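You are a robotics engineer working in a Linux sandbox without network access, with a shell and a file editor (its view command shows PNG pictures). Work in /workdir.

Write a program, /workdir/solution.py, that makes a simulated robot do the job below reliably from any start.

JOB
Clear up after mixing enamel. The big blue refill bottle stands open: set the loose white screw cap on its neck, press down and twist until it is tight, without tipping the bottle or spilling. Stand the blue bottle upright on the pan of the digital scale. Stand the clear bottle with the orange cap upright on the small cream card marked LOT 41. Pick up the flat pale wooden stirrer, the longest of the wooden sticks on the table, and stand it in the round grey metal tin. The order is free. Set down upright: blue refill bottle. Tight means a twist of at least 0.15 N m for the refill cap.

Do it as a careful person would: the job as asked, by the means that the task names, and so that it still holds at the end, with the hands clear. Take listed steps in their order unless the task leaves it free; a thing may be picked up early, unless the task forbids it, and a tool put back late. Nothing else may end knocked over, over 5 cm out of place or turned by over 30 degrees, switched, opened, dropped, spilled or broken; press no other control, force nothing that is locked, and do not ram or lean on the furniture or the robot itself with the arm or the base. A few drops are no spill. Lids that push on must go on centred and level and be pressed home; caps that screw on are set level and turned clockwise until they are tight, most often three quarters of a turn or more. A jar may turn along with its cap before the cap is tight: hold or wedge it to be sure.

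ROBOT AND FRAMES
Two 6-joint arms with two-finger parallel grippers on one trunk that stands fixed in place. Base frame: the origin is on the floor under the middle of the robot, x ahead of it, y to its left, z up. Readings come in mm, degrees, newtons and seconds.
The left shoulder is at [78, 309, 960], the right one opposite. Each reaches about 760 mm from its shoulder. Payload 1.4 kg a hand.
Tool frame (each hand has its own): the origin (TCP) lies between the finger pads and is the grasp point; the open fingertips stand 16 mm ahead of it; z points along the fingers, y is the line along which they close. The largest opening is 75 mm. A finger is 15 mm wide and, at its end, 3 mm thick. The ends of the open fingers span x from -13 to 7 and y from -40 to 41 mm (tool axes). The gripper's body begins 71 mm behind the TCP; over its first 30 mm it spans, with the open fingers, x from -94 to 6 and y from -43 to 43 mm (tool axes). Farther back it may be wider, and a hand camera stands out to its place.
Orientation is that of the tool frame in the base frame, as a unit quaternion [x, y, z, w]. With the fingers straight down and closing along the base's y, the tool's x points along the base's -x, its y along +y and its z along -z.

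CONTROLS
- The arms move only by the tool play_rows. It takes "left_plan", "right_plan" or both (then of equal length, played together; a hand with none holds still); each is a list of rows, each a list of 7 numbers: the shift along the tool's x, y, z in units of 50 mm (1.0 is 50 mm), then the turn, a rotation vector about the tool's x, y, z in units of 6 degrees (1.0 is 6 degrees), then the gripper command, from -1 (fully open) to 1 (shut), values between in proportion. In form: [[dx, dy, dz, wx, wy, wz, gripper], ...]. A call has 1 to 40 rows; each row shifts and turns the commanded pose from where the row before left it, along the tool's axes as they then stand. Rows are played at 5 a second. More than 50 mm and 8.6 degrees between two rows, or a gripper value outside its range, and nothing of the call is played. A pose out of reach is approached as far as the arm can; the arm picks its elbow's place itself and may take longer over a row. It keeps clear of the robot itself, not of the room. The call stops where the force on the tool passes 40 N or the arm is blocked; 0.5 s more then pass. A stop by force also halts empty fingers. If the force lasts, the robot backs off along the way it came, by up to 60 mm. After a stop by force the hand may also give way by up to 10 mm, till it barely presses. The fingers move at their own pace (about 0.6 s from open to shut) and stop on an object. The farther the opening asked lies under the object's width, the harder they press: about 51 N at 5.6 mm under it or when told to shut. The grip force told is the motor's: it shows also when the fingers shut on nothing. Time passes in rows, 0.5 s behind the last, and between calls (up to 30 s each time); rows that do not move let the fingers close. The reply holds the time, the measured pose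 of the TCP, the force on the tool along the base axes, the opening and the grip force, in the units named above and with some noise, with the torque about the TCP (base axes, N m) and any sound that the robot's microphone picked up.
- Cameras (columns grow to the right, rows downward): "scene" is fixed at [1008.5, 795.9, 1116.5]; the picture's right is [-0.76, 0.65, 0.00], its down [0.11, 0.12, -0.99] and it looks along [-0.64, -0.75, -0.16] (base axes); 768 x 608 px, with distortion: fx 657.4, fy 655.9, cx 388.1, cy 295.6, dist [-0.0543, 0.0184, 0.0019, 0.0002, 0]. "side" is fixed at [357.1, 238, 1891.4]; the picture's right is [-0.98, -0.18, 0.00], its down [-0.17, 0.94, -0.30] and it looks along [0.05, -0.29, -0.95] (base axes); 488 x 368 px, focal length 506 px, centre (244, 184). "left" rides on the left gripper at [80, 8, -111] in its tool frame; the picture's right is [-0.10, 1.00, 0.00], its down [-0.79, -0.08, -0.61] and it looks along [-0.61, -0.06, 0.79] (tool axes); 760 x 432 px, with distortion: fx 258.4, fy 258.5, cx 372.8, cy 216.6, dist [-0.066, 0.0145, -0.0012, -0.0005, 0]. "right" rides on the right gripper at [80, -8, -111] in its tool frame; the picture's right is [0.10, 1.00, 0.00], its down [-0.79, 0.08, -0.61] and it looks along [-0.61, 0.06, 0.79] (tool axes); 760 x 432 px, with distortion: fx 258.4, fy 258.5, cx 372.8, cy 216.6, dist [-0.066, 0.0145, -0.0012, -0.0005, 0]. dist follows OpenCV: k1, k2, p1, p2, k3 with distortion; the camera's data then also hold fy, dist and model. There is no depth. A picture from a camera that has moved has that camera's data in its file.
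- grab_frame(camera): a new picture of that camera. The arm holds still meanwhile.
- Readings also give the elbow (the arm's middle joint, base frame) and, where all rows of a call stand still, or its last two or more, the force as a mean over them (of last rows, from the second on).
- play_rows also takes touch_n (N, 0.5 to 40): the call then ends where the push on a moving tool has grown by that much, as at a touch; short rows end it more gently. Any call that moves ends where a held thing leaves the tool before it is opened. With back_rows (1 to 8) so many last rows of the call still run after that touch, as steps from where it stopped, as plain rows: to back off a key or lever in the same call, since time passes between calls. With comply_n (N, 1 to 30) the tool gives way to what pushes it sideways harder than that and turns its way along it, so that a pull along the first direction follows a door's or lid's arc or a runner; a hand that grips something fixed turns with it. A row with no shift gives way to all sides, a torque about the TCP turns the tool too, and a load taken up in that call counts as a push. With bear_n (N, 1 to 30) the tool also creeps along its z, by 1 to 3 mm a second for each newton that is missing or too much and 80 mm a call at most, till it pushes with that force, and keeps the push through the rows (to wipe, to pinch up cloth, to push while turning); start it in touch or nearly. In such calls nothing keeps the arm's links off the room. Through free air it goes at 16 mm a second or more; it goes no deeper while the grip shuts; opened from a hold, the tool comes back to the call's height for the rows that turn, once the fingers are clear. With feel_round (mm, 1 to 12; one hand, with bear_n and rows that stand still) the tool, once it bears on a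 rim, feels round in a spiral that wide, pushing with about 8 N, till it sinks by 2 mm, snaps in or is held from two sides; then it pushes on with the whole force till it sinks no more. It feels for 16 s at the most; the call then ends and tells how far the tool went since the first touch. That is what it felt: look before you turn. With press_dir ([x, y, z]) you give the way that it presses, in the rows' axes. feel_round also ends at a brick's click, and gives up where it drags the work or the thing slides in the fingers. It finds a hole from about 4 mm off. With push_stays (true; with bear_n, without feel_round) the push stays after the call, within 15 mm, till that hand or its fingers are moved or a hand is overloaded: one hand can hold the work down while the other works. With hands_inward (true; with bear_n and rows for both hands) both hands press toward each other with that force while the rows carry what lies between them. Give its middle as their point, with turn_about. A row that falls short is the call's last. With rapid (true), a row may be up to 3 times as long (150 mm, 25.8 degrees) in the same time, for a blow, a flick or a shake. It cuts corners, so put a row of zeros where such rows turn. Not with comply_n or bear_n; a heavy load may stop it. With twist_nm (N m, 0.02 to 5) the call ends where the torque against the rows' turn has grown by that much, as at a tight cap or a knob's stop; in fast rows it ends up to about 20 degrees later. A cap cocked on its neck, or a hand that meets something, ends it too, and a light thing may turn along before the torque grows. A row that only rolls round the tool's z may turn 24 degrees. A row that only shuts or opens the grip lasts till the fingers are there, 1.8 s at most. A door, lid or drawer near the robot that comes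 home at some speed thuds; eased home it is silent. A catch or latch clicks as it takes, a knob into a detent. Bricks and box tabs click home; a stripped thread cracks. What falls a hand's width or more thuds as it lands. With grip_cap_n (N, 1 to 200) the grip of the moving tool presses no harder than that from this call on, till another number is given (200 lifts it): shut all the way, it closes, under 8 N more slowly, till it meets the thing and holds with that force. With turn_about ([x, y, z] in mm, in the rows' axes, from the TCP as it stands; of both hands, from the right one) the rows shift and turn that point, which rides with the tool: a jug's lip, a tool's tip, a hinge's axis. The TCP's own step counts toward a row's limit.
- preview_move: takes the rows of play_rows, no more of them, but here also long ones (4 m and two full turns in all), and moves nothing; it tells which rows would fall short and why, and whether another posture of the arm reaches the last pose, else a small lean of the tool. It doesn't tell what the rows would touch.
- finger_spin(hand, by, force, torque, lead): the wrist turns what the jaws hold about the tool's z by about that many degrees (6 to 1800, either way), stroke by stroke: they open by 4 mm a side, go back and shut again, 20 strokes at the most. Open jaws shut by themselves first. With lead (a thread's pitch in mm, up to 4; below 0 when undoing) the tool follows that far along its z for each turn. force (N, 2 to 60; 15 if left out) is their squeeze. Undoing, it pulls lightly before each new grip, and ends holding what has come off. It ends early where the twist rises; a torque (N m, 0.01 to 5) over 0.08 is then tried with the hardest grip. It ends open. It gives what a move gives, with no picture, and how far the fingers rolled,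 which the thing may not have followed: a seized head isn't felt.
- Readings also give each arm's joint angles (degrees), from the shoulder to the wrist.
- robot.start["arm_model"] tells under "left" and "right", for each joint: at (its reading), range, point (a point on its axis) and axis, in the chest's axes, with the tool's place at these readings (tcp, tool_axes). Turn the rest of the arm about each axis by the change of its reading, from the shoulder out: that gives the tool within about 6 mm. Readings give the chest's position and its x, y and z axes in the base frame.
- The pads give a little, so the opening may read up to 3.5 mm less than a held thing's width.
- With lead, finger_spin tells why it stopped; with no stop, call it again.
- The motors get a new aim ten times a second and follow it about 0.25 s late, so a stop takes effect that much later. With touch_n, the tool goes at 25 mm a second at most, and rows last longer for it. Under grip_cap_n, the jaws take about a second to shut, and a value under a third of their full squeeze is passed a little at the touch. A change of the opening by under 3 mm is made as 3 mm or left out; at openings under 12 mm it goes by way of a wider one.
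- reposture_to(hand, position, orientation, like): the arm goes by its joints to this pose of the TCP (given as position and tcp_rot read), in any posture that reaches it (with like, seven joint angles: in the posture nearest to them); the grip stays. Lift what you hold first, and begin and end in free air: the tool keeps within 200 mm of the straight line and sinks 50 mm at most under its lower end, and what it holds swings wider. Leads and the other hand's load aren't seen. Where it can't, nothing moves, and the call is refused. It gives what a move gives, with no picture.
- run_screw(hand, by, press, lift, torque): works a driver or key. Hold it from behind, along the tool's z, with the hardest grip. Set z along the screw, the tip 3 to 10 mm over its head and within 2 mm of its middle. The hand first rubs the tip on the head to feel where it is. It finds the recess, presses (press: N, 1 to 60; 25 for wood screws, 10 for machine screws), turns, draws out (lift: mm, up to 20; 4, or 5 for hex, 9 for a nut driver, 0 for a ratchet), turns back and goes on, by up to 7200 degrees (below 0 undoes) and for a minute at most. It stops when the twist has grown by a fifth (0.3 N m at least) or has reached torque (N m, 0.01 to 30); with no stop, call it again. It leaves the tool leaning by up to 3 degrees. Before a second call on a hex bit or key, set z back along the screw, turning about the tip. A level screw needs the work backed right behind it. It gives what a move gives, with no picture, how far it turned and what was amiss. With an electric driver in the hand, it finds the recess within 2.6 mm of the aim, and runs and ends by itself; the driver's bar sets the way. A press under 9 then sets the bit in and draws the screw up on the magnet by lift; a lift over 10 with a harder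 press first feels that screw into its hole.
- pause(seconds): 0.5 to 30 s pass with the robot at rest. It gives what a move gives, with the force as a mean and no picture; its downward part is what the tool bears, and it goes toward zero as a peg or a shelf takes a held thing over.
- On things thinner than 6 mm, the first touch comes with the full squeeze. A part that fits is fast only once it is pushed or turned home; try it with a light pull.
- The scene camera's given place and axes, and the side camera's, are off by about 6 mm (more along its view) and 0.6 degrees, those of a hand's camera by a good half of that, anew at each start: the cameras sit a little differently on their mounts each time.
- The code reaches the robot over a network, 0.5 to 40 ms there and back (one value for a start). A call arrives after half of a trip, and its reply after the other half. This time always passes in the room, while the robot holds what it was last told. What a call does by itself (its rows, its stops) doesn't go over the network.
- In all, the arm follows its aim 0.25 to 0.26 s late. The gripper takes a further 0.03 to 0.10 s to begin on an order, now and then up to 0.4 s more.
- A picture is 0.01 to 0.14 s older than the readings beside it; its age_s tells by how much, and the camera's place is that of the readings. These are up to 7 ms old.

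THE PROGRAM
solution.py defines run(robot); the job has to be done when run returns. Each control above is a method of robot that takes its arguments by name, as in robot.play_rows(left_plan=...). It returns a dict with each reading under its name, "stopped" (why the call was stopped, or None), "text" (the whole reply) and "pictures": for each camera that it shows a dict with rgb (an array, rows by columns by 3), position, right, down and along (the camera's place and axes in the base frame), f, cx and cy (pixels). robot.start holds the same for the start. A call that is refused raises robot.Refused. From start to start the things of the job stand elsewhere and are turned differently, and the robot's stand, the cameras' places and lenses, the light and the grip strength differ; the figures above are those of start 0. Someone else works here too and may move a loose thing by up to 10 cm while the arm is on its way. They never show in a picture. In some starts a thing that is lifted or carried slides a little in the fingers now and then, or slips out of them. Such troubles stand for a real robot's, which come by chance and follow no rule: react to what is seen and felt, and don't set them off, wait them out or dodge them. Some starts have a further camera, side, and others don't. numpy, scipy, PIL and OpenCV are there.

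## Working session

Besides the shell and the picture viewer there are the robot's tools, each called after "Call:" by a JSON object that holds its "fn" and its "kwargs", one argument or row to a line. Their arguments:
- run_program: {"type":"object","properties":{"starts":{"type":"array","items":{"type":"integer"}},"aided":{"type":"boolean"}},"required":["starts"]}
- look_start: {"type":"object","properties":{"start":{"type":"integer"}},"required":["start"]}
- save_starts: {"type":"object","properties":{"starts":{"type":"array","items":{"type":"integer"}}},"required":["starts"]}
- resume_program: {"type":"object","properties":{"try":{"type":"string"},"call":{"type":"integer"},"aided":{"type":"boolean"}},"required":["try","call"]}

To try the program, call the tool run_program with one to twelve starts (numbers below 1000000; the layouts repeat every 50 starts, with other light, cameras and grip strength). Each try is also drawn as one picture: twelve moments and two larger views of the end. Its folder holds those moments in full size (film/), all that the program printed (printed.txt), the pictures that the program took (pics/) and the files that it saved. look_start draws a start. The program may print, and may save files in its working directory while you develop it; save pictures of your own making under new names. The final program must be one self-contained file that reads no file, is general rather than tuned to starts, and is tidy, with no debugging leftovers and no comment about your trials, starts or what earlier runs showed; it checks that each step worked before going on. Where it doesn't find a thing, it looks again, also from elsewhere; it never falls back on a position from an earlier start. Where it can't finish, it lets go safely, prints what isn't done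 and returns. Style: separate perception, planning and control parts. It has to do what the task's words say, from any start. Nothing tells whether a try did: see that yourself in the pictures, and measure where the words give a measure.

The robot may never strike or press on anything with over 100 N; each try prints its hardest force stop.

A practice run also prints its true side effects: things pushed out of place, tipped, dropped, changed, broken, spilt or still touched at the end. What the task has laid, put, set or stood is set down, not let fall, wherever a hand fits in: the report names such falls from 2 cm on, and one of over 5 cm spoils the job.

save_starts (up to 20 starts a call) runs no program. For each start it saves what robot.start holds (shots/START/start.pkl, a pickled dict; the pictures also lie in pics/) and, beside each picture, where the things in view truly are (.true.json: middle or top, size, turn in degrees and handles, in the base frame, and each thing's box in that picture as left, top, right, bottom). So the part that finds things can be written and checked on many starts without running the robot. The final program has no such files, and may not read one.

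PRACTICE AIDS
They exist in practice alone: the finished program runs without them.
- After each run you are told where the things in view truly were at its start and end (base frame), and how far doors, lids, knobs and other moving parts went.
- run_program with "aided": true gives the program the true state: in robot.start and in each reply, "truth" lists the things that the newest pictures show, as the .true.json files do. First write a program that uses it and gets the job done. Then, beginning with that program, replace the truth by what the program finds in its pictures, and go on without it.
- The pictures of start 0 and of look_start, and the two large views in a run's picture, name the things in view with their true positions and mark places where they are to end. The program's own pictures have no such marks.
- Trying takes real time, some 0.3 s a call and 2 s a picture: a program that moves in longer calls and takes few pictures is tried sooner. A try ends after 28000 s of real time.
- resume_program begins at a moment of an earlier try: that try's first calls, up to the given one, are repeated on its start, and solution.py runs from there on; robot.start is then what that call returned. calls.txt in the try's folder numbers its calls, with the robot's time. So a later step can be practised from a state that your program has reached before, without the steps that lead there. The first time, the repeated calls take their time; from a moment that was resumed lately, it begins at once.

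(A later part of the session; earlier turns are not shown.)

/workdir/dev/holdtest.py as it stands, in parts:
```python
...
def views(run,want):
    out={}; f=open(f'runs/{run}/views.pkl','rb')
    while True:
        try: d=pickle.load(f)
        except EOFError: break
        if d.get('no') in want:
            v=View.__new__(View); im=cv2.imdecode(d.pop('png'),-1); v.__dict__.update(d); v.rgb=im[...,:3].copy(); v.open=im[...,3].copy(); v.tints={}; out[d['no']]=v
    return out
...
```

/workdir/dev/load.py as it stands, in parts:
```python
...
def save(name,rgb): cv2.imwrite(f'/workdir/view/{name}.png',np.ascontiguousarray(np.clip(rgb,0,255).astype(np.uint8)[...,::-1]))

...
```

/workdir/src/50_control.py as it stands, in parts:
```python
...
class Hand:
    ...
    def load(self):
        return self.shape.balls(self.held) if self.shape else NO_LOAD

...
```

View /tmp/end037_0.png

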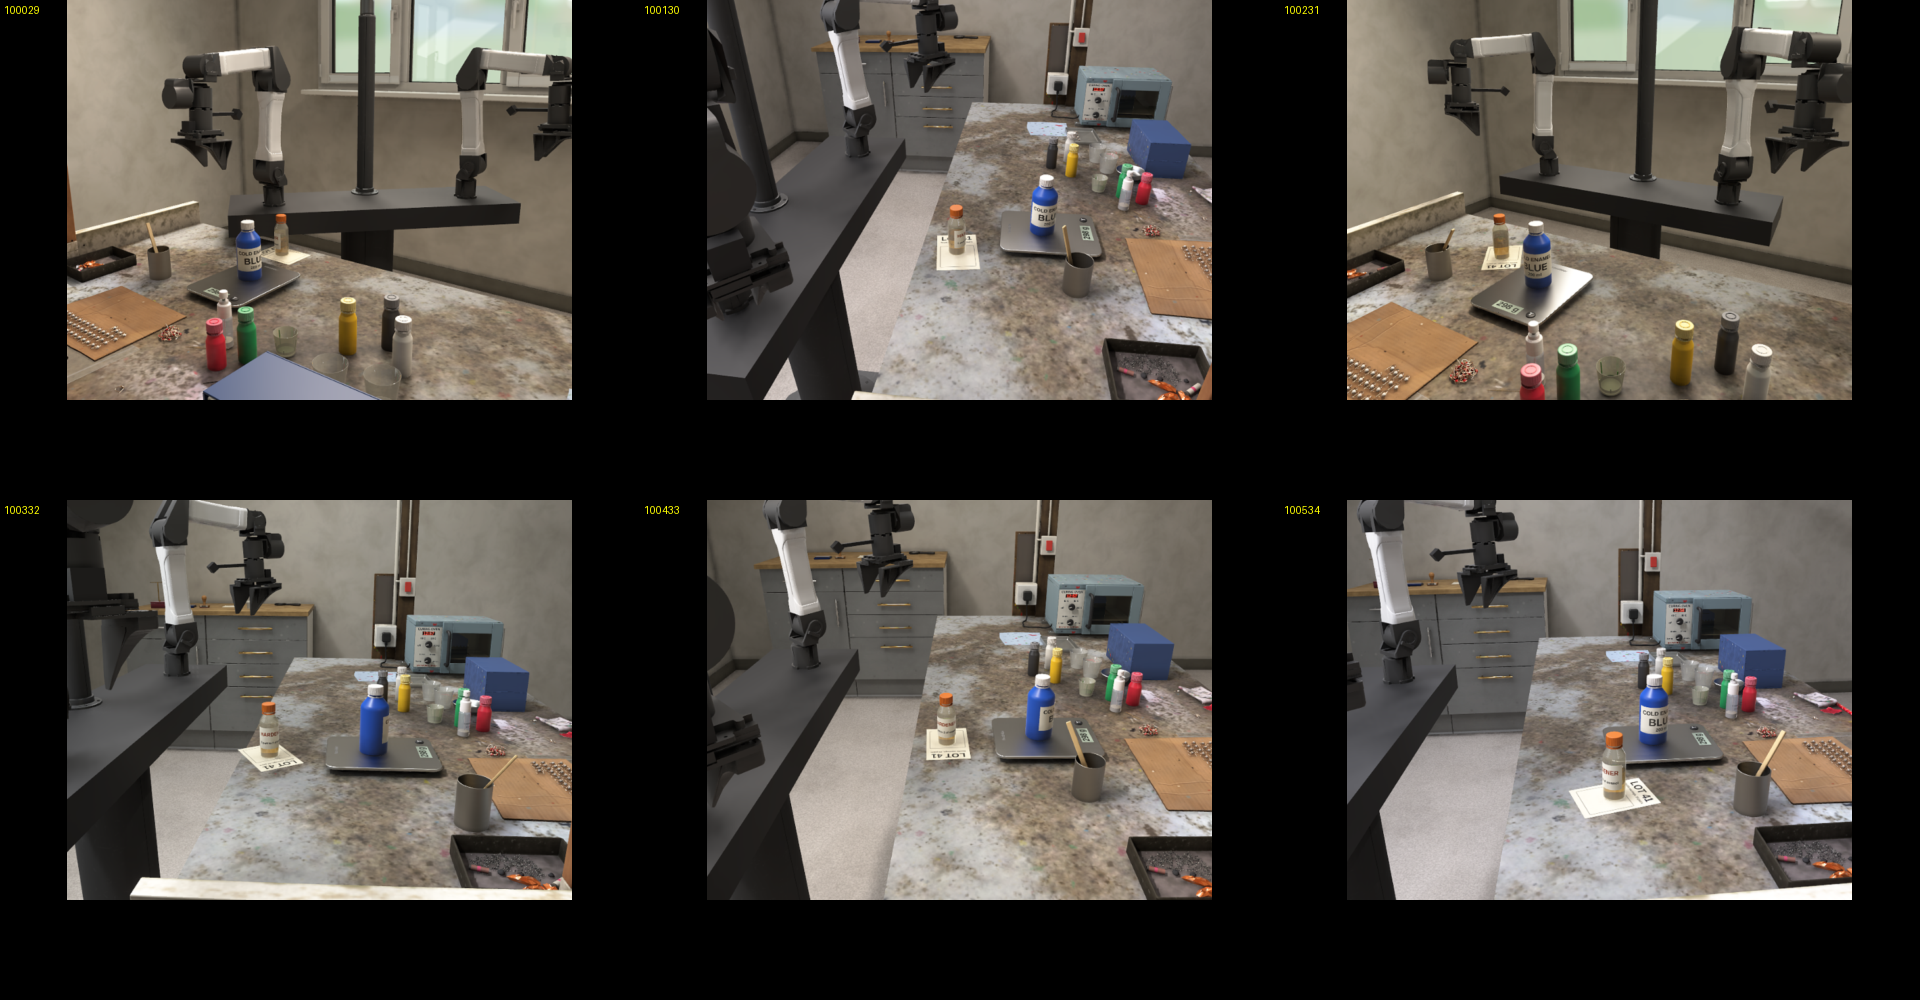

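View /tmp/end037_1.png

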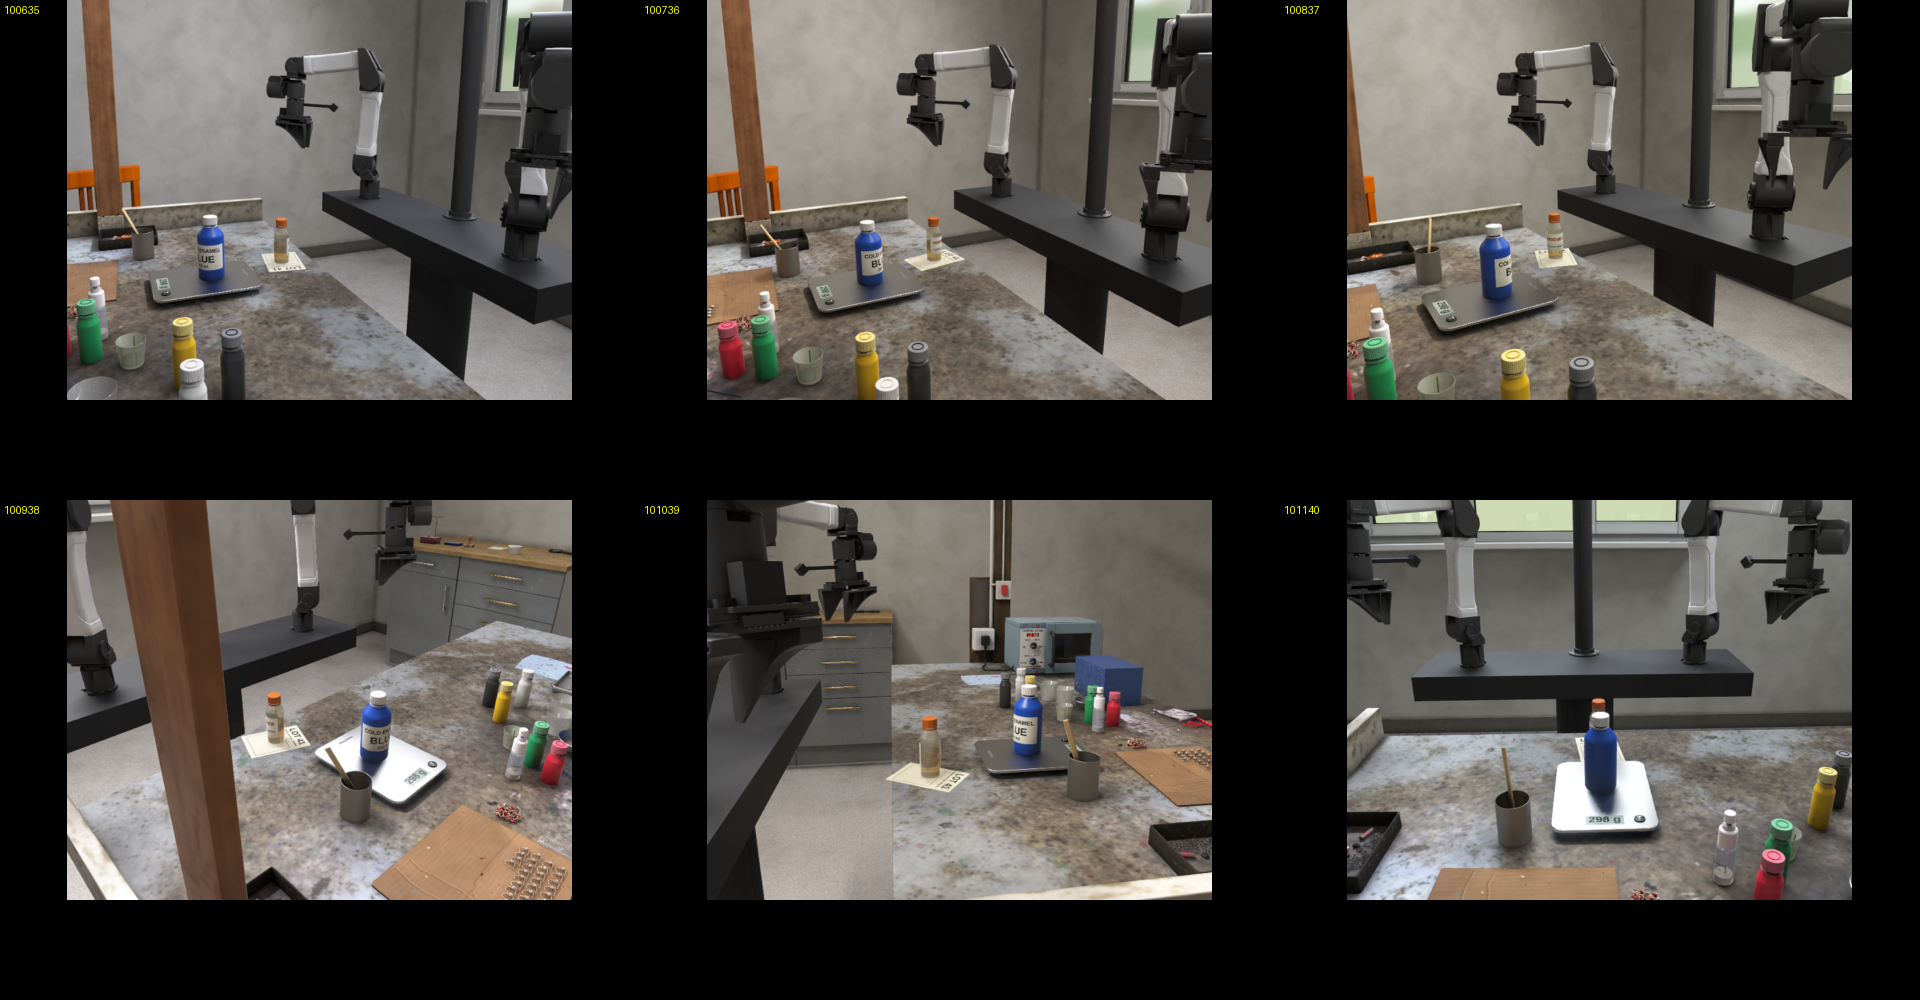

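```bash
cd /workdir && sed -n 1520,2016p solution.py
```

```text
        """Close the fingers on a thing."""
        self.command = 1.0
        self.play(np.zeros((1, 6)), grip_cap_n=force)
        self.rest()
        if not self.grips(shape):
            raise Setback(f"the fingers missed the {shape.name}")


# ======================================================================================
# Control: taking the cameras where they are needed
# ======================================================================================

REST = (-45, 220, 3, 0, 260)
TOUR = np.array([(-55, 200, -3, 0, 250), (-60, 300, 3, -20, 260), (-25, 330, 10, 30, 240), (5, 280, -3, 0, 240),
                 (8, 440, 25, -30, 240), (25, 340, 0, 50, 205), (32, 500, 35, 20, 260), (52, 350, -2, -35, 210)])
TOUR_CHANGES = ((0, 0, 0, 0, 0), (8, -15, 3, 25, 10), (4, 20, 6, -25, 5))


def station(hand, inward, reach, tilt, roll, height):
    """A tool pose over the table, mirrored for the two arms (degrees and mm)."""
    sign = 1 if hand.side == "right" else -1
    azimuth = radians(sign * inward)
    point = at_height(hand.arm.base[:2] + reach * heading(azimuth), TABLE_GUESS + height)
    return aim(point, azimuth, radians(tilt)) @ pose(turn(2, radians(sign * roll)), np.zeros(3))


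class Scout:
    """Surveys the table, and keeps what the bench knows of the things up to date."""

    def __init__(self, rig):
        self.rig, self.hands = rig, list(rig.hands.values())
        self.tour_changes = cycle(TOUR_CHANGES)
        for hand in self.hands:
            hand.swing_to(station(hand, *REST))
        views = self.tour() + self.overview()
        try:
            rig.calibration.fit(views)
        except Setback:
            views += self.tour()
            rig.calibration.fit(views)
        rig.fixed_cameras.update(zip(rig.fixed_cameras, [view.pose for view in views if not view.side]))
        self.bench = bench = Bench(views, rig.calibration.table, [hand.arm.base for hand in self.hands])
        self.planner = Planner(rig.hands, bench)
        for shape in (SCALE, OPEN_BOTTLE, HARDENER, TIN, CAP, CARD, STIRRER):
            self.spot(shape, views, bench.top)
        bench.map_clutter()

    def free_hands(self):
        return [hand for hand in self.hands if hand.command < 1]

    def tour(self):
        """Views of the whole table by both hands, from other places than the last time."""
        stops, views = TOUR + next(self.tour_changes), []
        for hand in self.hands:
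            for stop in stops:
                with suppress(Shortfall):
                    hand.swing_to(station(hand, *stop))
                hand.rest()
                views.append(self.rig.look(hand.side))
            hand.swing_to(station(hand, *REST))
        return views

    def overview(self):
        return [self.rig.look(camera) for camera in self.rig.fixed_cameras]

    def go(self, hand, target, within=4.0):
        hand.follow(self.planner.travel(hand, target), 22.0 if hand.shape else 30.0)
        hand.move_to(target, within)

    def withdraw(self, hand):
        rest = station(hand, *REST)
        for _ in range(2):
            if norm(gap(hand.pose, rest)[:3]) < 30:
                return
            try:
                path = self.planner.travel(hand, rest)
            except Setback:
                hand.rise(max(rest[2, 3] - 60 - hand.pose[2, 3], 10))
                path = np.linspace(hand.angles, hand.angles_for(rest), 40)
            with suppress(Shortfall):
                return hand.follow(path)

    def watch(self, hand, point, tilt=15.0, toward=None, skip=0):
        """A view of a point from where this hand sees it well; `skip` passes over the best places."""
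        for target in self.planner.viewpoints(hand, point, tilt, toward)[skip:skip + 4]:
            with suppress(Setback):
                path = self.planner.travel(hand, target)
                break
        else:
            return []
        with suppress(Shortfall):
            hand.follow(path)
        hand.rest()
        return [self.rig.look(hand.side)]

    def views_of(self, point):
        """Views of a point by the free hands, each from another place and taken only when it is asked for."""
        free = sorted(self.free_hands(), key=lambda hand: norm(hand.arm.base - point))
        for skip, hand in product((0, 8), free):
            yield from self.watch(hand, point, skip=skip)

    def spot(self, shape, views, region, count=8, least_clarity=0.0):
        """Note where these views show a thing within a region; tells whether they do."""
        bench = self.bench
        levels = [bench.level] + [level for *_, level in bench.supports(shape)]
        if shape.name in bench.places:
            levels.sort(key=lambda level: abs(level - bench.where(shape)[2, 3]))
        for level in levels:
            unscreened = [view.without(bench.screens(shape, level)) for view in views]
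            frame = find(shape, unscreened, level, region, count, least_clarity)
            if frame is not None and bench.ground(shape, frame[:2, 3]) == level:
                bench.note(shape, toward_display(frame, views) if shape is SCALE else frame)
                return True
        return False

    def confirm(self, shape, views, least_clarity=CLEAR):
        """Correct a thing's place by its outline; returns how clearly the views show it there, or zero."""
        frame, clarity, seen = fit_standing(shape, views, self.bench.where(shape))
        if clarity < least_clarity or seen < 0.4:
            return 0.0
        self.bench.note(shape, frame)
        return clarity

    def sight(self, shape, views):
        """Note where these views show a thing, at its last place or near it; tells whether they do."""
        clarity = self.confirm(shape, views)
        last = self.bench.where(shape)
        if not self.spot(shape, views, around(last[:2, 3], 125), 3, max(1.25 * clarity, CLEAR)):
            return clarity > 0
        if last[:3, 0] @ self.bench.where(shape)[:3, 0] < 0:
            self.bench.note(shape, half_turned(self.bench.where(shape)))
        return True

    def inspect(self, shape, views=()):
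        """Note where a thing is now: by the given views, else from near its last place, else from all over.

        Returns the views that showed it.
        """
        views, free = list(views), self.free_hands()
        if views and self.sight(shape, views):
            return views
        if shape.name in self.bench.places:
            for view in self.views_of(self.bench.where(shape)[:3, 3] + shape.height / 2 * UP):
                views.append(view)
                if self.sight(shape, views):
                    return views
        for hand in sorted(free, key=lambda hand: -hand.pose[2, 3]):
            self.withdraw(hand)
        views = self.overview() + (self.tour() if len(free) == 2 else [])
        if not self.spot(shape, views, self.bench.top):
            raise Setback(f"the {shape.name} was not found")
        return views

    def check_held(self, hand, views):
        """Note it if a held thing has slid in the fingers and mask it out in these views; returns how far it sank."""
        shape, believed = hand.shape, hand.pose @ hand.held
        frame, clarity = fit_held(shape, views, believed)
        moved = norm(place(frame, shape.points) - place(believed, shape.points), axis=1).max()
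        if clarity > CLEAR and moved > GRIPS[shape.name].slack:
            hand.held = inverse(hand.pose) @ frame
        for view in views:
            view.cover(place(hand.pose @ hand.held, shape.points), 1)
        return (believed - hand.pose @ hand.held)[2, 3]

    def cap_on_neck(self, spans):
        """The pose of the cap on the bottle's neck, as both hands see it."""
        views = [self.rig.look(hand.side) for hand in self.hands]
        return fit_outline(CAP, views, self.bench.where(BOTTLE) @ shift(z=SEAT_HEIGHT - 1), spans)[0]

    def stirrer_stands(self, views):
        """Note whether the stirrer stands in the tin, by these views or else by closer ones, and tell it."""
        tin = self.bench.where(TIN)
        views = chain(views, self.views_of(tin[:3, 3] + STANDING_STIRRER.height * UP))
        stands = any(stick_contrast(view, tin) > 0.3 for view in views)
        if stands:
            self.bench.note(STANDING_STIRRER, tin)
        elif self.bench.places.get(STIRRER.name, [None])[0] is STANDING_STIRRER:
            self.bench.forget(STIRRER)
        return stands

    def in_place(self, shape):
        """Whether a new look shows a thing standing where it is to stand in the end."""
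        base, _, tolerance = GOALS[shape.name]
        if shape is STIRRER:
            return self.stirrer_stands(self.inspect(TIN))
        views = self.inspect(shape)
        self.sight(base, [view.without([place(self.bench.where(shape), shape.points)]) for view in views])
        return norm(self.bench.where(shape)[:3, 3] - self.bench.goal(shape)) < tolerance


# ======================================================================================
# Control: taking, carrying and setting down
# ======================================================================================

class Handler:
    """Moves single things, looking before each grasp and before each set-down."""

    def __init__(self, rig):
        self.rig, self.scout = rig, Scout(rig)
        self.bench, self.planner = self.scout.bench, self.scout.planner

    def close_in(self, hand, shape, take, standoff):
        """Come to a grasp from its standoff, looking on the way; backs off if the thing has been moved."""
        planned = self.bench.where(shape)
        self.scout.go(hand, standoff)
        for part in (0.6, 1.0, None):
            views = [self.rig.look(hand.side)]
            seen = self.scout.sight(shape, views) if part else self.scout.confirm(shape, views, FAINT)
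            moved = self.bench.where(shape) @ inverse(planned)
            if not seen or np.abs(gap(take, moved @ take) / spread(12, 8)).max() > 1:
                hand.move_to(standoff, 5.0)
                self.scout.inspect(shape)
                return False
            if part:
                hand.move_to(moved @ standoff @ nudge(part * gap(standoff, take)), 3.5 - 2.5 * part)
        return True

    def pick(self, shape, plan):
        """Take and lift a thing by the move that `plan` gives for where it is seen to be."""
        grip, hover = GRIPS[shape.name], 8.0 * (shape is STIRRER)
        for _ in range(4):
            move = plan()
            hand = move.hand
            self.scout.withdraw(self.planner.other(hand))
            hand.open_to(grip.opening)
            if self.close_in(hand, shape, raised(move.take, hover), back(move.take, grip.standoff)):
                break
        else:
            raise Setback(f"the {shape.name} does not stay where it was seen")
        if hover:
            hand.lower(raised(hand.pose, -hover))
        hand.shut(shape, grip.force)
        hand.shape, hand.held = shape, between_fingers(hand.pose, shape, self.bench.where(shape))
        hand.move_to(raised(hand.pose, 20.0), 4.0)
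        return move

    def carry(self, hand, goal, onto=()):
        """Carry a round thing, upright, to a little above a point; a bottle that slides down is lifted again."""
        leave = self.planner.leave(hand, goal, onto)
        poses = hand.pose_at(hand.spaced(self.planner.carry(hand, leave), 13.0))
        hand.slide(hand.pose, poses[0])
        for k in range(0, len(poses) - 1, 4):
            if hand.shape is not CAP and (sunk := self.scout.check_held(hand, [self.rig.look(hand.side)])):
                poses, leave = raised(poses, sunk), raised(leave, sunk)
                hand.rise(sunk)
            hand.convey(poses[k:k + 5])
        hand.move_to(raised(leave, 20.0))

    def let_go(self, hand):
        grip = GRIPS[hand.shape.name]
        hand.open_to(grip.opening)
        with suppress(Shortfall):
            hand.slide(hand.pose, back(hand.pose, grip.standoff + 12))

    def set_down(self, hand, frame):
        """Lower a held thing, from a little above, into this pose, and leave it there."""
        shape, leave = hand.shape, frame @ inverse(hand.held)
        hand.move_to(raised(leave, 16.0))
        hand.lower(leave)
        self.bench.note(shape, upright(frame, frame[:3, 3]))
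        self.let_go(hand)
        self.scout.inspect(shape, [self.rig.look(hand.side)])
        if norm(self.bench.where(shape)[:3, 3] - frame[:3, 3]) > 20:
            raise Setback(f"the {shape.name} is not where it was set down")

    def lay(self, hand, frame):
        """Lay the held stirrer on the table."""
        self.scout.go(hand, raised(frame @ inverse(hand.held), 25.0))
        self.set_down(hand, frame)

    def stand(self, shape, goal_of, base=None):
        """Stand a bottle at the point that `goal_of` gives; `base` is the thing that it is to stand on."""
        hand = self.pick(shape, lambda: self.planner.move(shape, goal_of(shape))).hand
        watcher = self.planner.other(hand)
        for _ in range(3):
            goal = goal_of(shape)
            self.carry(hand, goal)
            views = self.scout.watch(watcher, goal + 30 * UP, 30.0, bearing(hand.pose[:2, 1]))
            views.append(self.rig.look(hand.side))
            self.scout.check_held(hand, views)
            if base:
                self.scout.inspect(base, views)
            self.scout.withdraw(watcher)
            if norm(goal_of(shape) - goal) < 8:
                return self.set_down(hand, self.planner.landing(hand, goal))
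        raise Setback(f"the {base.name} does not stay where it was seen")

    def recover(self):
        """Put back what a hand still holds, open the hands and take them away."""
        for hand in sorted(self.rig.hands.values(), key=lambda hand: (bool(hand.shape), -hand.pose[2, 3])):
            if hand.shape and hand.grips(hand.shape):
                with suppress(Setback):
                    self.put_back(hand)
            if hand.shape:
                frame = hand.pose @ hand.held
                below = at_height(frame[:2, 3], self.bench.ground(hand.shape, frame[:2, 3]))
                self.bench.note(hand.shape, upright(frame, below))
            with suppress(Setback):
                if hand.command == 1:
                    hand.open_to(FULL_OPENING if hand.opening > 15 else GRIPS[STIRRER.name].opening)
                hand.rise(np.clip(self.bench.level + 180 - hand.pose[2, 3], 0.1, 90))
            with suppress(Setback):
                self.scout.withdraw(hand)

    def put_back(self, hand):
        frame = self.bench.where(hand.shape)
        if hand.shape is STIRRER:
            return self.lay(hand, frame)
        hand.rise(15.0)
        self.carry(hand, frame[:3, 3], [BOTTLE.name] * (hand.shape is CAP))
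        self.set_down(hand, self.planner.landing(hand, frame[:3, 3]))


# ======================================================================================
# Control: the job
# ======================================================================================

ROUNDS = 4


class Job(Handler):
    """The steps of the job; each begins and ends with empty hands and can be repeated."""

    def neck(self):
        return self.bench.where(BOTTLE)[:3, 3] + NECK_HEIGHT * UP

    def seat_cap(self):
        """Set the loose cap level on the neck, so that it slides down to its thread."""
        self.scout.inspect(CAP)
        hand = self.pick(CAP, lambda: self.planner.move(CAP, self.neck(), [BOTTLE.name])).hand
        watcher, aimed = self.planner.other(hand), np.zeros(3)
        for attempt in range(14):
            if norm(self.neck() - aimed) > 6:
                aimed = self.neck()
                self.scout.withdraw(watcher)
                self.carry(hand, aimed, [BOTTLE.name])
                self.scout.watch(watcher, aimed, 42.0, bearing(hand.pose[:2, 1]))
            views = [self.rig.look(hand.side), self.rig.look(watcher.side)]
            self.scout.check_held(hand, views)
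            self.scout.inspect(OPEN_BOTTLE, views)
            if norm(self.neck() - aimed) > 6:
                continue
            probe = at_height(0.35 * max(attempt - 1, 0) ** 0.7 * heading(2.4 * attempt), SEAT_HEIGHT - NECK_HEIGHT)
            seated = upright(hand.pose @ hand.held, self.neck() + probe) @ inverse(hand.held)
            hand.move_to(raised(seated, 28.0), 1.0)
            if hand.lower(seated, 12.0) < 6:
                break
            hand.move_to(raised(seated, 30.0))
        else:
            raise Setback("the cap does not go onto the neck")
        self.let_go(hand)
        self.bench.forget(CAP)
        if not neck_covered([self.rig.look(hand.side), self.rig.look(watcher.side)], self.bench.where(BOTTLE)):
            raise Setback("the cap does not sit on the neck")

    def hold_bottle(self):
        """Grip the bottle from the side; returns the hand that is to twist and the one that holds."""
        for _ in range(3):
            capper, hold, _ = self.planner.twist(self.bench.where(BOTTLE)[:3, 3])
            holder = self.planner.other(capper)
            self.scout.withdraw(capper)
            holder.open_to(FULL_OPENING)
            if self.close_in(holder, LOOSE_BOTTLE, hold, raised(hold, HOLD_STANDOFF)):
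                holder.shut(BOTTLE, 30)
                return capper, holder
        raise Setback("the blue bottle does not stay where it was seen")

    def stroke(self, capper, holder):
        """Grip the cap, press it down and turn it clockwise once; tells whether it got tight."""
        def twist():
            return (capper.reading("ft_torque")[2] - holder.reading("ft_torque")[2]) / 2

        cap = self.scout.cap_on_neck(spread(5, 0))
        first, *_, last = self.planner.strokes(capper, at_height(cap[None, :2, 3], self.bench.level))[0]
        capper.move_to(raised(first, 22.0))
        capper.move_to(first, 1.2)
        capper.shut(CAP, 38)
        capper.rise(-16.0)
        poses, k, tight = straight(first, last, 30), 0, False
        while k < 30 and not tight:
            step = min(1 if twist() > 0.2 else 2, 30 - k)
            capper.slide(poses[k], poses[k + step], 30.0)
            k, tight = k + step, twist() > TIGHT_TWIST
        capper.rise(14.0)
        capper.open_to(TWIST_OPENING)
        capper.move_to(raised(poses[k], 40.0), 4.0)
        if not tight:
            capper.slide(capper.pose, raised(first, 40.0), 35.0)
        return tight

    def tighten_cap(self):
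        capper, holder = self.hold_bottle()
        capper.open_to(TWIST_OPENING)
        self.scout.go(capper, raised(self.planner.strokes(capper, self.bench.where(BOTTLE)[None, :3, 3])[0, 0], 40.0))
        if not any(self.stroke(capper, holder) for _ in range(6)):
            raise Setback("the cap does not get tight")
        cap = self.scout.cap_on_neck(spread(4, 5) * [1, 1, 1, 1, 1, 0])
        self.scout.withdraw(capper)
        holder.open_to(FULL_OPENING)
        holder.rise(HOLD_STANDOFF + 12)
        self.scout.withdraw(holder)
        if cap[2, 3] - self.bench.level > SEAT_HEIGHT + 2:
            raise Setback("the cap is jammed high on the neck")

    def close_bottle(self):
        capped = neck_covered(self.scout.inspect(OPEN_BOTTLE), self.bench.where(BOTTLE))
        shape = BOTTLE if capped else OPEN_BOTTLE
        if capped:
            self.bench.forget(CAP)
        elif CAP.name not in self.bench.places:
            self.scout.inspect(CAP)
        spot = self.planner.work_spot()
        if norm(spot - self.bench.where(shape)[:3, 3]) > 1:
            self.stand(shape, lambda _: spot)
        if not capped:
            self.seat_cap()
        self.tighten_cap()

    def stirrer_to_tin(self):
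        for _ in range(3):
            move = self.pick(STIRRER, self.planner.stick_move)
            if move.goal is None:
                break
            self.lay(move.hand, move.goal)
        else:
            raise Setback("the stirrer does not come to lie where it can be taken for the tin")
        hand, watcher = move.hand, self.planner.other(move.hand)
        for _ in range(4):
            tin = self.bench.where(TIN)
            entries, above, costs = self.planner.stick_entries(hand, hand.held)
            best = cheapest(costs, "to stand the stirrer in the tin")
            self.scout.withdraw(watcher)
            self.scout.go(hand, above[best], 2.5)
            views = self.scout.watch(watcher, tin[:3, 3] + 110 * UP, 45.0, bearing(hand.pose[:2, 1]))
            views += [self.rig.look(hand.side), *self.scout.overview()]
            self.scout.check_held(hand, views)
            self.scout.inspect(TIN, views)
            entries, above, costs = self.planner.stick_entries(hand, hand.held)
            if np.isfinite(costs[best]) and np.abs(gap(hand.pose, above[best]) / spread(16, 10)).max() < 1:
                break
        else:
            raise Setback("the stirrer does not come to point into the tin")
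        self.scout.withdraw(watcher)
        hand.move_to(above[best])
        hand.move_to(entries[best])
        self.let_go(hand)
        self.bench.note(STANDING_STIRRER, self.bench.where(TIN))
        if not self.scout.stirrer_stands([self.rig.look(hand.side)]):
            raise Setback("the stirrer does not stand in the tin")

    def put_away(self, shape):
        base = GOALS[shape.name].base
        if shape.name not in self.bench.places:
            self.scout.inspect(shape)
        self.scout.inspect(base)
        if shape is STIRRER:
            self.stirrer_to_tin()
        else:
            self.stand(shape, self.bench.goal, base)

    def review(self, shape):
        if not self.scout.in_place(shape):
            raise Setback(f"the {shape.name} is not in its place")

    def attempt(self, step, *arguments):
        """Try a step; after a setback, the hands are freed. Tells whether it worked."""
        try:
            step(*arguments)
            return True
        except Setback as setback:
            print(f"Setback: {setback}.")
            self.recover()
            return False

    def run(self):
        """Do the job, going over what is left a few times; returns what is still not done."""
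        things, closed, placed = [BOTTLE, STIRRER, HARDENER], False, []
        for _ in range(ROUNDS):
            closed = closed or self.attempt(self.close_bottle)
            due = [shape for shape in things if closed or shape is not BOTTLE]
            for shape in self.planner.order([shape for shape in due if shape not in placed]):
                self.attempt(self.put_away, shape)
            placed = [shape for shape in due if self.attempt(self.review, shape)]
            if len(placed) == len(things):
                break
        self.recover()
        undone = [] if closed else ["capping the blue bottle tightly"]
        return undone + [f"taking the {shape.name} to the {GOALS[shape.name].base.name}"
                         for shape in things if shape not in placed]


def run(robot):
    try:
        undone = Job(Rig(robot)).run()
    except Setback as setback:
        undone = [f"the whole job, since {setback}"]
    print(f"Not done: {'; '.join(undone)}." if undone else "The job is done.")
```

```bash
cd /workdir && python3 - <<'E'
import glob, json, os
from PIL import Image, ImageDraw
for s in ('100938','101039','101140'):
    d=f'runs/037_start{s}'
    fs=sorted(glob.glob(d+'/pics/*.png'))
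    print(s,len(fs))
    j=json.load(open(fs[-1][:-4]+'.json')); print(list(j.keys()))
    for f in fs:
        j=json.load(open(f[:-4]+'.json'))
        n=os.path.basename(f)
        if int(n[:3])>330: print(n,[round(v) for v in j['position']],end=' | ')
    print()
E
```

```text
100938 93
['position', 'right', 'down', 'along', 'f', 'cx', 'cy', 'fy', 'dist', 'model', 'age_s']
335_right.png [334, -139, 936] | 343_left.png [178, 158, 960] | 344_right.png [302, -134, 936] | 364_right.png [290, -146, 1008] | 367_right.png [435, -192, 978] | 374_right.png [350, -292, 884] | 380_right.png [375, -293, 856] | 388_right.png [388, -292, 835] | 409_left.png [548, 275, 1015] | 410_right.png [577, -71, 1100] | 411_scene.png [993, -543, 1275] | 412_side.png [338, 314, 1764] | 419_right.png [540, -24, 1042] | 422_left.png [338, 305, 1138] | 428_left.png [254, 194, 985] | 430_left.png [280, 180, 932] | 438_left.png [302, 170, 895] | 444_left.png [303, 171, 917] | 456_left.png [261, 297, 1053] | 462_right.png [308, -234, 1011] | 465_right.png [208, -209, 985] | 469_left.png [397, 136, 1041] | 474_left.png [261, 190, 986] | 477_left.png [285, 178, 931] | 485_left.png [303, 170, 896] | 492_left.png [303, 170, 915] | 498_left.png [321, 160, 938] | 503_left.png [368, 136, 934] | 508_left.png [412, 113, 933] | 514_left.png [446, 94, 938] | 520_right.png [398, -220, 967] | 521_left.png [453, 92, 940] | 538_left.png [409, 119, 1016] | 541_left.png [340, 155, 1072] | 544_right.png [306, -238, 1009] | 547_right.png [208, -208, 986] | 
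101039 101
['position', 'right', 'down', 'along', 'f', 'cx', 'cy', 'fy', 'dist', 'model', 'age_s']
331_left.png [389, 183, 1045] | 332_right.png [353, 151, 952] | 341_left.png [396, 143, 996] | 346_left.png [228, 205, 956] | 349_left.png [262, 185, 909] | 352_left.png [286, 171, 875] | 364_right.png [315, -132, 1076] | 370_right.png [424, -262, 984] | 374_right.png [446, -263, 933] | 382_right.png [455, -260, 896] | 387_right.png [456, -260, 915] | 394_right.png [436, -236, 928] | 399_right.png [407, -200, 927] | 404_right.png [384, -165, 931] | 409_right.png [359, -131, 932] | 414_right.png [332, -97, 931] | 421_left.png [277, 248, 1081] | 422_right.png [325, -87, 933] | 440_right.png [294, -101, 1004] | 444_right.png [459, -214, 976] | 449_right.png [388, -299, 860] | 454_right.png [415, -299, 834] | 462_right.png [432, -299, 815] | 482_left.png [398, -60, 948] | 483_right.png [578, -186, 1101] | 484_scene.png [359, -835, 1118] | 485_side.png [528, 231, 1880] | 496_right.png [573, -246, 1054] | 499_left.png [240, 301, 1050] | 507_right.png [329, -251, 1013] | 510_right.png [460, -215, 1055] | 513_right.png [264, -173, 986] | 516_left.png [395, 150, 992] | 523_left.png [209, 216, 955] | 526_left.png [247, 195, 908] | 534_left.png [269, 182, 875] | 541_left.png [269, 183, 894] | 546_left.png [305, 167, 897] | 551_left.png [334, 153, 897] | 557_left.png [378, 133, 914] | 562_left.png [424, 114, 912] | 567_left.png [464, 96, 913] | 572_left.png [494, 85, 912] | 580_right.png [439, -215, 965] | 581_left.png [496, 90, 913] | 601_left.png [436, 117, 977] | 604_left.png [382, 144, 1067] | 607_right.png [330, -250, 1009] | 610_right.png [460, -216, 1057] | 613_right.png [262, -173, 984] | 
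101140 100
['position', 'right', 'down', 'along', 'f', 'cx', 'cy', 'fy', 'dist', 'model', 'age_s']
334_right.png [341, -238, 1008] | 337_right.png [351, -235, 949] | 339_right.png [356, -232, 913] | 346_right.png [357, -231, 934] | 351_right.png [347, -197, 935] | 356_right.png [333, -148, 936] | 361_right.png [321, -103, 934] | 367_right.png [307, -53, 940] | 372_right.png [293, -8, 939] | 378_left.png [240, 290, 952] | 379_right.png [291, -2, 942] | 404_right.png [259, -12, 991] | 407_right.png [471, -178, 980] | 411_right.png [331, -290, 861] | 415_right.png [360, -290, 835] | 418_right.png [378, -288, 816] | 437_left.png [401, 284, 1054] | 438_right.png [595, -110, 1101] | 439_scene.png [1306, -3, 1219] | 440_side.png [560, 254, 1858] | 456_right.png [563, -70, 1062] | 459_left.png [469, 316, 1049] | 465_left.png [242, 232, 986] | 469_left.png [270, 220, 931] | 473_left.png [292, 213, 894] | 480_left.png [293, 212, 915] | 491_left.png [231, 336, 1052] | 497_right.png [342, -223, 1013] | 500_right.png [442, -192, 1003] | 503_left.png [253, 156, 1031] | 506_left.png [400, 131, 1038] | 512_left.png [238, 236, 986] | 514_left.png [268, 223, 932] | 517_left.png [289, 213, 894] | 524_left.png [291, 212, 915] | 529_left.png [304, 204, 936] | 534_left.png [347, 176, 931] | 539_left.png [390, 147, 930] | 544_left.png [425, 123, 931] | 550_left.png [455, 103, 932] | 557_right.png [386, -217, 972] | 558_left.png [463, 94, 933] | 572_left.png [415, 123, 1014] | 575_left.png [343, 161, 1069] | 579_right.png [342, -221, 1015] | 582_right.png [444, -191, 1000] | 585_left.png [220, 176, 988] | 
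```

```bash
cd /workdir && python3 - <<'E'
from PIL import Image, ImageDraw
sel={'100938':['438_left','444_left','456_left','477_left'],'101039':['349_left','352_left','516_left','526_left'],'101140':['473_left','480_left','491_left','514_left']}
W,H=480,273
M=Image.new('RGB',(W*4,H*3))
for r,(s,ns) in enumerate(sel.items()):
    for c,n in enumerate(ns):
        im=Image.open(f'runs/037_start{s}/pics/{n}.png').convert('RGB').resize((W,H))
        ImageDraw.Draw(im).text((4,4),s+' '+n,fill=(255,255,0))
        M.paste(im,(W*c,H*r))
M.save('/tmp/slips.png')
E
```

```text
(no output)
```

View /tmp/slips.png

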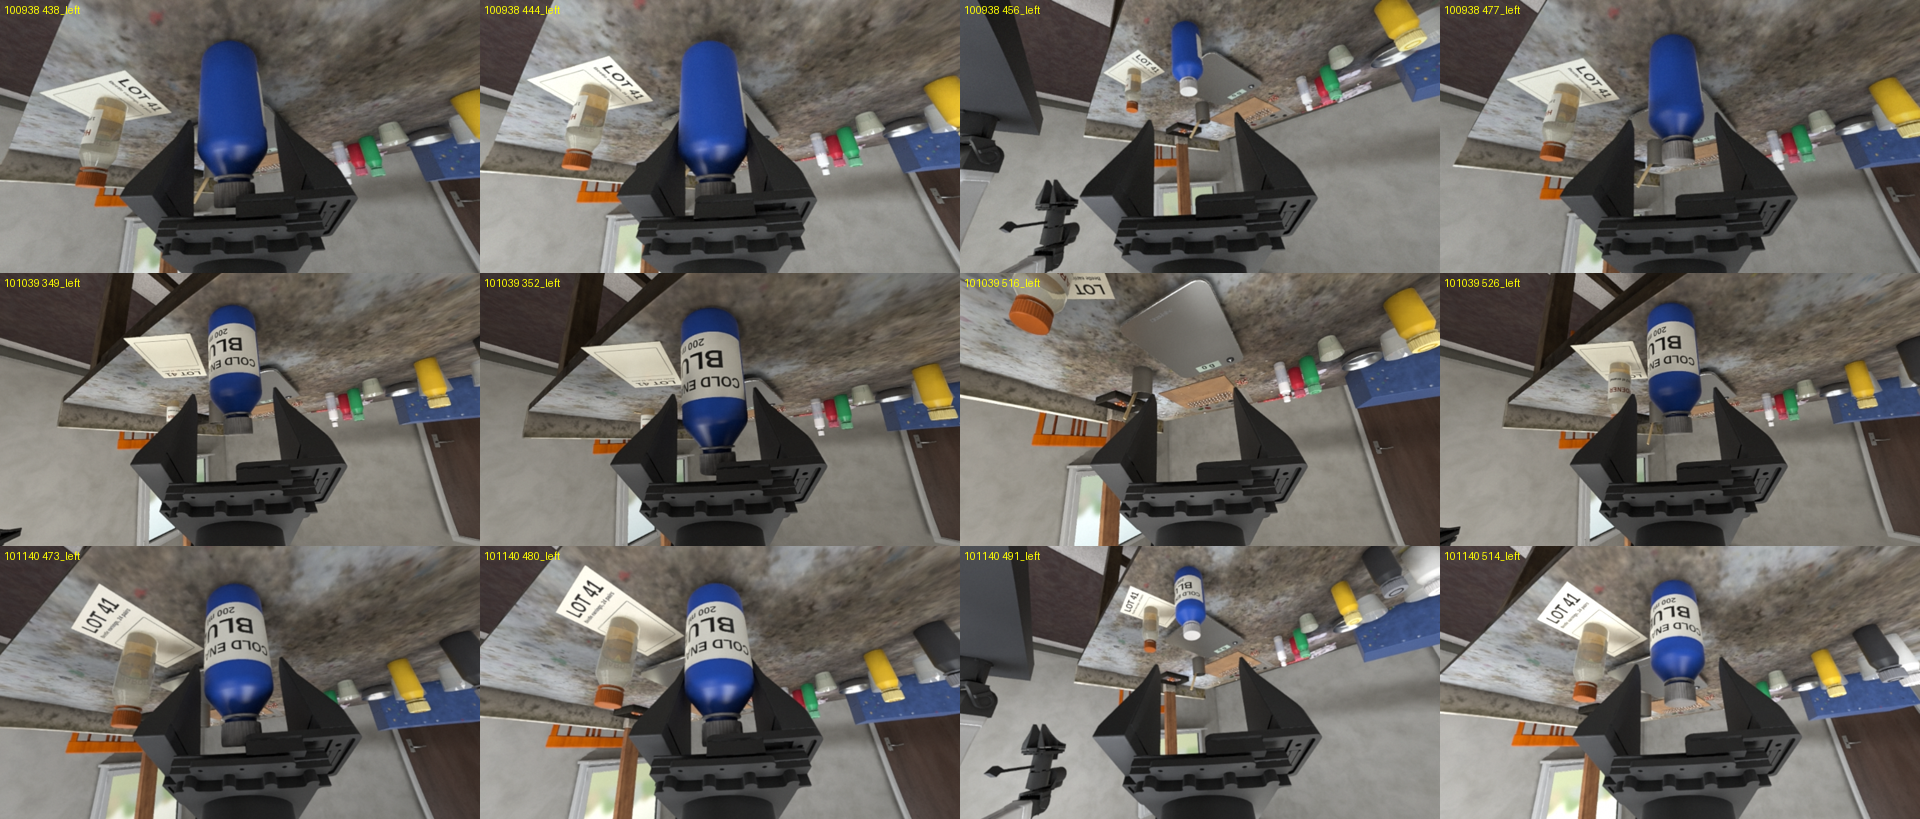

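```bash
cd /workdir && sha1sum solution.py runs/037_start100029/solution.py && cp solution.py bak/solution_final.py && cat dev/hooks.py | head -120; ls runs/036_start*/ | head -12; grep -n -i "cap\b.*tight\|twist" runs/036_start*/printed.txt | head -40; grep -n "SEAT_HEIGHT =\|NECK_HEIGHT =\|TIGHT_TWIST =\|SEAT_HEIGHT,\|TIGHT_TWIST," solution.py | head
```

```text
717b934c74095924ad8104dc4f3a87a27a29a848  solution.py
717b934c74095924ad8104dc4f3a87a27a29a848  runs/037_start100029/solution.py
import pickle, time, functools, traceback, sys
np.set_printoptions(suppress=True,precision=1,linewidth=200)
LOG=open('log.txt','w'); DEPTH=[0]; ST={'calls':0,'n':0,'truth':{},'rig':None,'job':None}; STATES={}; VF=open('views.pkl','wb')
def fmt(a):
    if isinstance(a,Hand): return a.side
    if isinstance(a,Shape): return a.name
    if isinstance(a,View): return 'v%s'%getattr(a,'no','')
    if isinstance(a,np.ndarray):
        if a.shape==(4,4): return '<%.1f %.1f %.1f|%.1f %.1f y%.0f>'%(*a[:3,3],*degrees(np.arcsin(a[:2,2].clip(-1,1))),degrees(bearing(a[:2,0])))
        return str(a.round(1)) if a.size<8 else 'arr%s'%(a.shape,)
    if isinstance(a,(float,np.floating)): return '%.2f'%a
    if isinstance(a,(list,tuple)): return '('+' '.join(map(fmt,a))+')'
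    if callable(a): return 'f'
    return str(a)
def log(*a): print(' '*DEPTH[0]+' '.join(map(fmt,a)),file=LOG,flush=True)
def state(h):
    r=h.rig.readings; s=h.side
    return '%s F%s M%s w%.1f/%.0f'%(fmt(h.pose),np.round(r[s+'_wrist_force']).astype(int).tolist(),r[s+'_ft_torque'],h.opening,r[s+'_grip_force'])
def wrap(cls,name,enter=True):
    f=getattr(cls,name)
    def g(self,*a,**k):
        if enter: log('>',name,*a,'#%d t%.0f c%.0f'%(ST['calls'],ST['rig'].readings['time'],time.process_time()))
        if isinstance(self,Handler): ST['job']=self
        if ST['job']: snap()
        DEPTH[0]+=1; t=time.process_time()
        try: r=f(self,*a,**k)
        except Setback as e:
            DEPTH[0]-=1; log('!',name,str(e)); raise
        DEPTH[0]-=1
        if not enter or r is not None: log('<',name,*(() if enter else a),'=',r,state(self) if cls is Hand else '')
        return r
    setattr(cls,name,g)
_call=Rig.call
def call(self,control,**a):
    ST['rig']=self; r=_call(self,control,**a); ST['calls']+=1
    h=ST.get('hand')
    if h and h.shape and control=='play_rows': h.zs.append((h.pose@h.held)[2,3]-self.calibration.table)
    if 'short by' in r.get('text',''): log('SHORT',[l for l in r['text'].splitlines() if 'short by' in l])
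    if r.get('stopped'): log('STOP',r['stopped'],r['text'][:300])
    for k in r:
        if 'sound' in k or 'heard' in k: log('SOUND',k,r[k])
    if control=='grab_frame':
        ST['truth']={t['name']:t for t in r.get('truth') or []}
    return r
Rig.call=call
_look=Rig.look
NAMES={'blue bottle':'blue refill bottle','white cap':'refill cap','clear bottle':'hardener bottle','tin':'stick tin','card':'lot card','scale':'digital scale pan','stirrer':'wooden stirrer'}
def true(name):
    t=ST['truth'].get(NAMES[name])
    return 'TRUE %s tilt %s yaw %s'%(t.get('centre',t.get('top')),t.get('tilt'),t.get('yaw')) if t else ''
def look(self,camera):
    v=_look(self,camera); v.no=ST['n']; ST['n']+=1
    v.note={'call':ST['calls'],'truth':ST['truth'],'hands':{s:(h.pose,h.opening,h.shape and h.shape.name,h.held) for s,h in self.hands.items()}}
    if self.calibration.map_points is not None: dump_view(v)
    if self.calibration.map_points is not None and v.side: log('look',camera,v,'' if self.calibration.offsets[camera] is not self.calibration.general_offsets[camera] else 'NOT LOCATED',*[true(h.shape.name) for h in self.hands.values() if h.shape])
    return v
Rig.look=look
_find=find
def find(shape,views,level,region,count=8,least=0.0):
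    FITS.clear(); QUIET[0]=1; r=_find(shape,views,level,region,count,least); QUIET[0]=0
    if r is not None or not least: log('find',shape,views[:3],r,'clar',[f[1] for f in FITS[:4]],'contr',CONTR[:4],true(shape.name))
    return r
_sight=Scout.sight
def sight(self,shape,views):
    last=self.bench.where(shape); r=_sight(self,shape,views); now=self.bench.where(shape)
    if not r: log('UNSEEN',shape,views[:3],true(shape.name))
    elif norm(now[:3,3]-last[:3,3])>8: log('SHIFTED',shape,views[:3],norm(now[:3,3]-last[:3,3]),now,true(shape.name))
    return r
Scout.sight=sight
_convey=Hand.convey
def convey(self,path):
    self.zs=[]; ST['hand']=self
    try: _convey(self,path)
    finally: log('carried',self.side,' '.join('%.0f'%z for z in self.zs),state(self)); ST['hand']=None
Hand.convey=convey
FITS=[]; CONTR=[]; QUIET=[0]; _fit=fit_outline; _cand=candidates
def candidates(*a):
    r=_cand(*a); CONTR[:]=[c for f,c in r]; return r
def fit_outline(shape,views,frame,spans):
    r=_fit(shape,views,frame,spans); FITS.append(r)
    if not QUIET[0]: log('fit',shape,views,frame,'->',*r,true(shape.name))
    return r
for C in (Handler,Job):
  for n,f in list(C.__dict__.items()):
    if callable(f) and not n.startswith('_') and n not in ('neck','attempt','run'): wrap(C,n)
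_sit=stick_contrast
def stick_contrast(v,t):
    r=_sit(v,t); log('in_tin',v,r,true('stirrer')); return r
_fh=fit_held
def fit_held(shape,views,frame):
    FITS.clear(); QUIET[0]=1; r=_fh(shape,views,frame); QUIET[0]=0
    log('held',shape,views,frame,'->',*r,[f[1] for f in FITS],true(shape.name)); return r
for n in ('inspect','watch','withdraw','in_place'): wrap(Scout,n)
for n in ('work_spot','order','stick_move'):
    if n!='twist': wrap(Planner,n,False)
for n in ('move_to','lower','shut','open_to'): wrap(Hand,n,False)
_slide=Hand.slide
def slide(self,*a):
    _slide(self,*a); o=[h for h in self.rig.hands.values() if h is not self][0]
    if sys._getframe(1).f_code.co_name not in('move_to','convey') and (VERBOSE or o.command==1): log('slide',state(self),('| '+state(o)) if o.command==1 else '')
Hand.slide=slide
VERBOSE=True
def dump_view(v):
    d={k:x for k,x in v.__dict__.items() if k not in('log_colours','rgb','open')}
    d['png']=cv2.imencode('.png',np.dstack([v.rgb,v.open]),[cv2.IMWRITE_PNG_COMPRESSION,1])[1]; pickle.dump(d,VF); VF.flush()
_calfit=Calibration.fit
def calfit(self,views):
    _calfit(self,views)
    for v in views: dump_view(v)
Calibration.fit=calfit
SHAPES={k:v for k,v in globals().items() if isinstance(v,Shape)}; SN={id(v):k for k,v in SHAPES.items()}
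def snap():
    j=ST['job']
    STATES[ST['calls']]={'places':{k:(SN[id(s)],f) for k,(s,f) in j.bench.places.items()},'offsets':dict(j.rig.calibration.offsets),
      'hands':{s:(h.command,SN.get(id(h.shape)),h.held) for s,h in j.rig.hands.items()}}
def revive(robot,run,call):
    D=pickle.load(open('/workdir/runs/%s/state.pkl'%run,'rb')); S=D['states'][call]
    now=robot.start; robot.start=D['start']; rig=Rig(robot); rig.readings=now; ST['rig']=rig; ST['calls']=call
    rig.calibration.__dict__.update(D['cal']); rig.calibration.offsets=S['offsets']
    for s,h in rig.hands.items():
runs/036_start7017/:
calls.txt
film
film.png
log.txt
pics
printed.txt
solution.py
state.pkl
views.pkl

runs/036_start7118/:
556:NECK_HEIGHT = 133.0
999:SEAT_HEIGHT = 123.5
1005:TIGHT_TWIST = 0.4
```

```bash
cd /workdir && python3 - <<'E'
import pickle,glob
for d in sorted(glob.glob('runs/036_start*'))[:6]:
    f=open(d+'/views.pkl','rb'); out=[]; last=None
    while True:
        try: v=pickle.load(f)
        except EOFError: break
        t=v['note']['truth']
        if 'refill cap' in t and 'blue refill bottle' in t:
            c,b=t['refill cap'],t['blue refill bottle']
            dx=[c['centre'][i]-b['centre'][i] for i in range(3)]
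            if abs(dx[0])<2 and abs(dx[1])<2 and dx[2]<70:
                k=(round(dx[2],1),round((c['yaw']-b['yaw'])%360))
                if k!=last: out.append((v['note']['call'],)+k); last=k
    print(d,out)
print(c)
E
grep -n "def pause\|def call" -A12 solution.py | head -40; tail -25 runs/037_start100938/calls.txt
```

```text
runs/036_start7017 [(190, 65.0, 208), (209, 64.0, 207), (241, 63.0, 59), (267, 62.0, 297), (419, 62.0, 298)]
runs/036_start7118 [(202, 65.0, 113), (224, 65.0, 114), (252, 63.0, 324), (281, 62.0, 204)]
runs/036_start7219 [(164, 65.0, 262), (216, 63.0, 112), (244, 62.0, 352), (278, 62.0, 351), (288, 62.0, 352)]
runs/036_start7320 [(160, 65.0, 110), (214, 63.0, 321), (244, 62.0, 200), (390, 62.0, 201), (400, 62.0, 200)]
runs/036_start7421 [(301, 65.0, 256), (324, 65.0, 255), (356, 63.0, 107), (381, 62.0, 346)]
runs/036_start7522 [(166, 65.0, 213), (217, 63.0, 64), (244, 62.0, 303), (320, 62.0, 304)]
{'name': 'refill cap', 'centre': [513.0, -22.0, 906.0], 'size': [30.0, 30.0, 16.0], 'yaw': 159.0, 'tilt': 0, 'foot_top_z': [898.0, 914.0]}
1351:    def call(self, control, **arguments):
1352-        try:
1353-            reply = getattr(self.robot, control)(**arguments)
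1354-        except self.robot.Refused as refusal:
1355-            raise Setback(f"{control} was refused: {refusal}") from None
1356-        if "left_position" in reply:
1357-            self.readings = reply
1358-        return reply
1359-
1360-    def look(self, camera):
1361-        """A new view, with what the robot's own arms hide masked out."""
1362-        picture = self.call("grab_frame", camera=camera)["pictures"][camera]
1363-        own = self.hands.get(camera)
484 580.6 s play_rows
485 581.5 s play_rows
486 582.2 s play_rows
487 582.9 s play_rows
488 583.6 s play_rows
489 584.3 s play_rows
490 585.0 s play_rows
491 585.8 s play_rows
492 586.5 s play_rows
493 587.4 s play_rows
494 589.9 s play_rows
495 589.9 s grab_frame
496 592.0 s play_rows
497 592.9 s play_rows
498 593.0 s grab_frame
499 597.2 s play_rows
500 598.1 s play_rows
501 598.1 s grab_frame
502 600.6 s play_rows
503 601.5 s play_rows
504 601.5 s grab_frame
505 602.6 s play_rows
506 607.0 s play_rows
507 607.7 s play_rows
508 611.6 s play_rows
```

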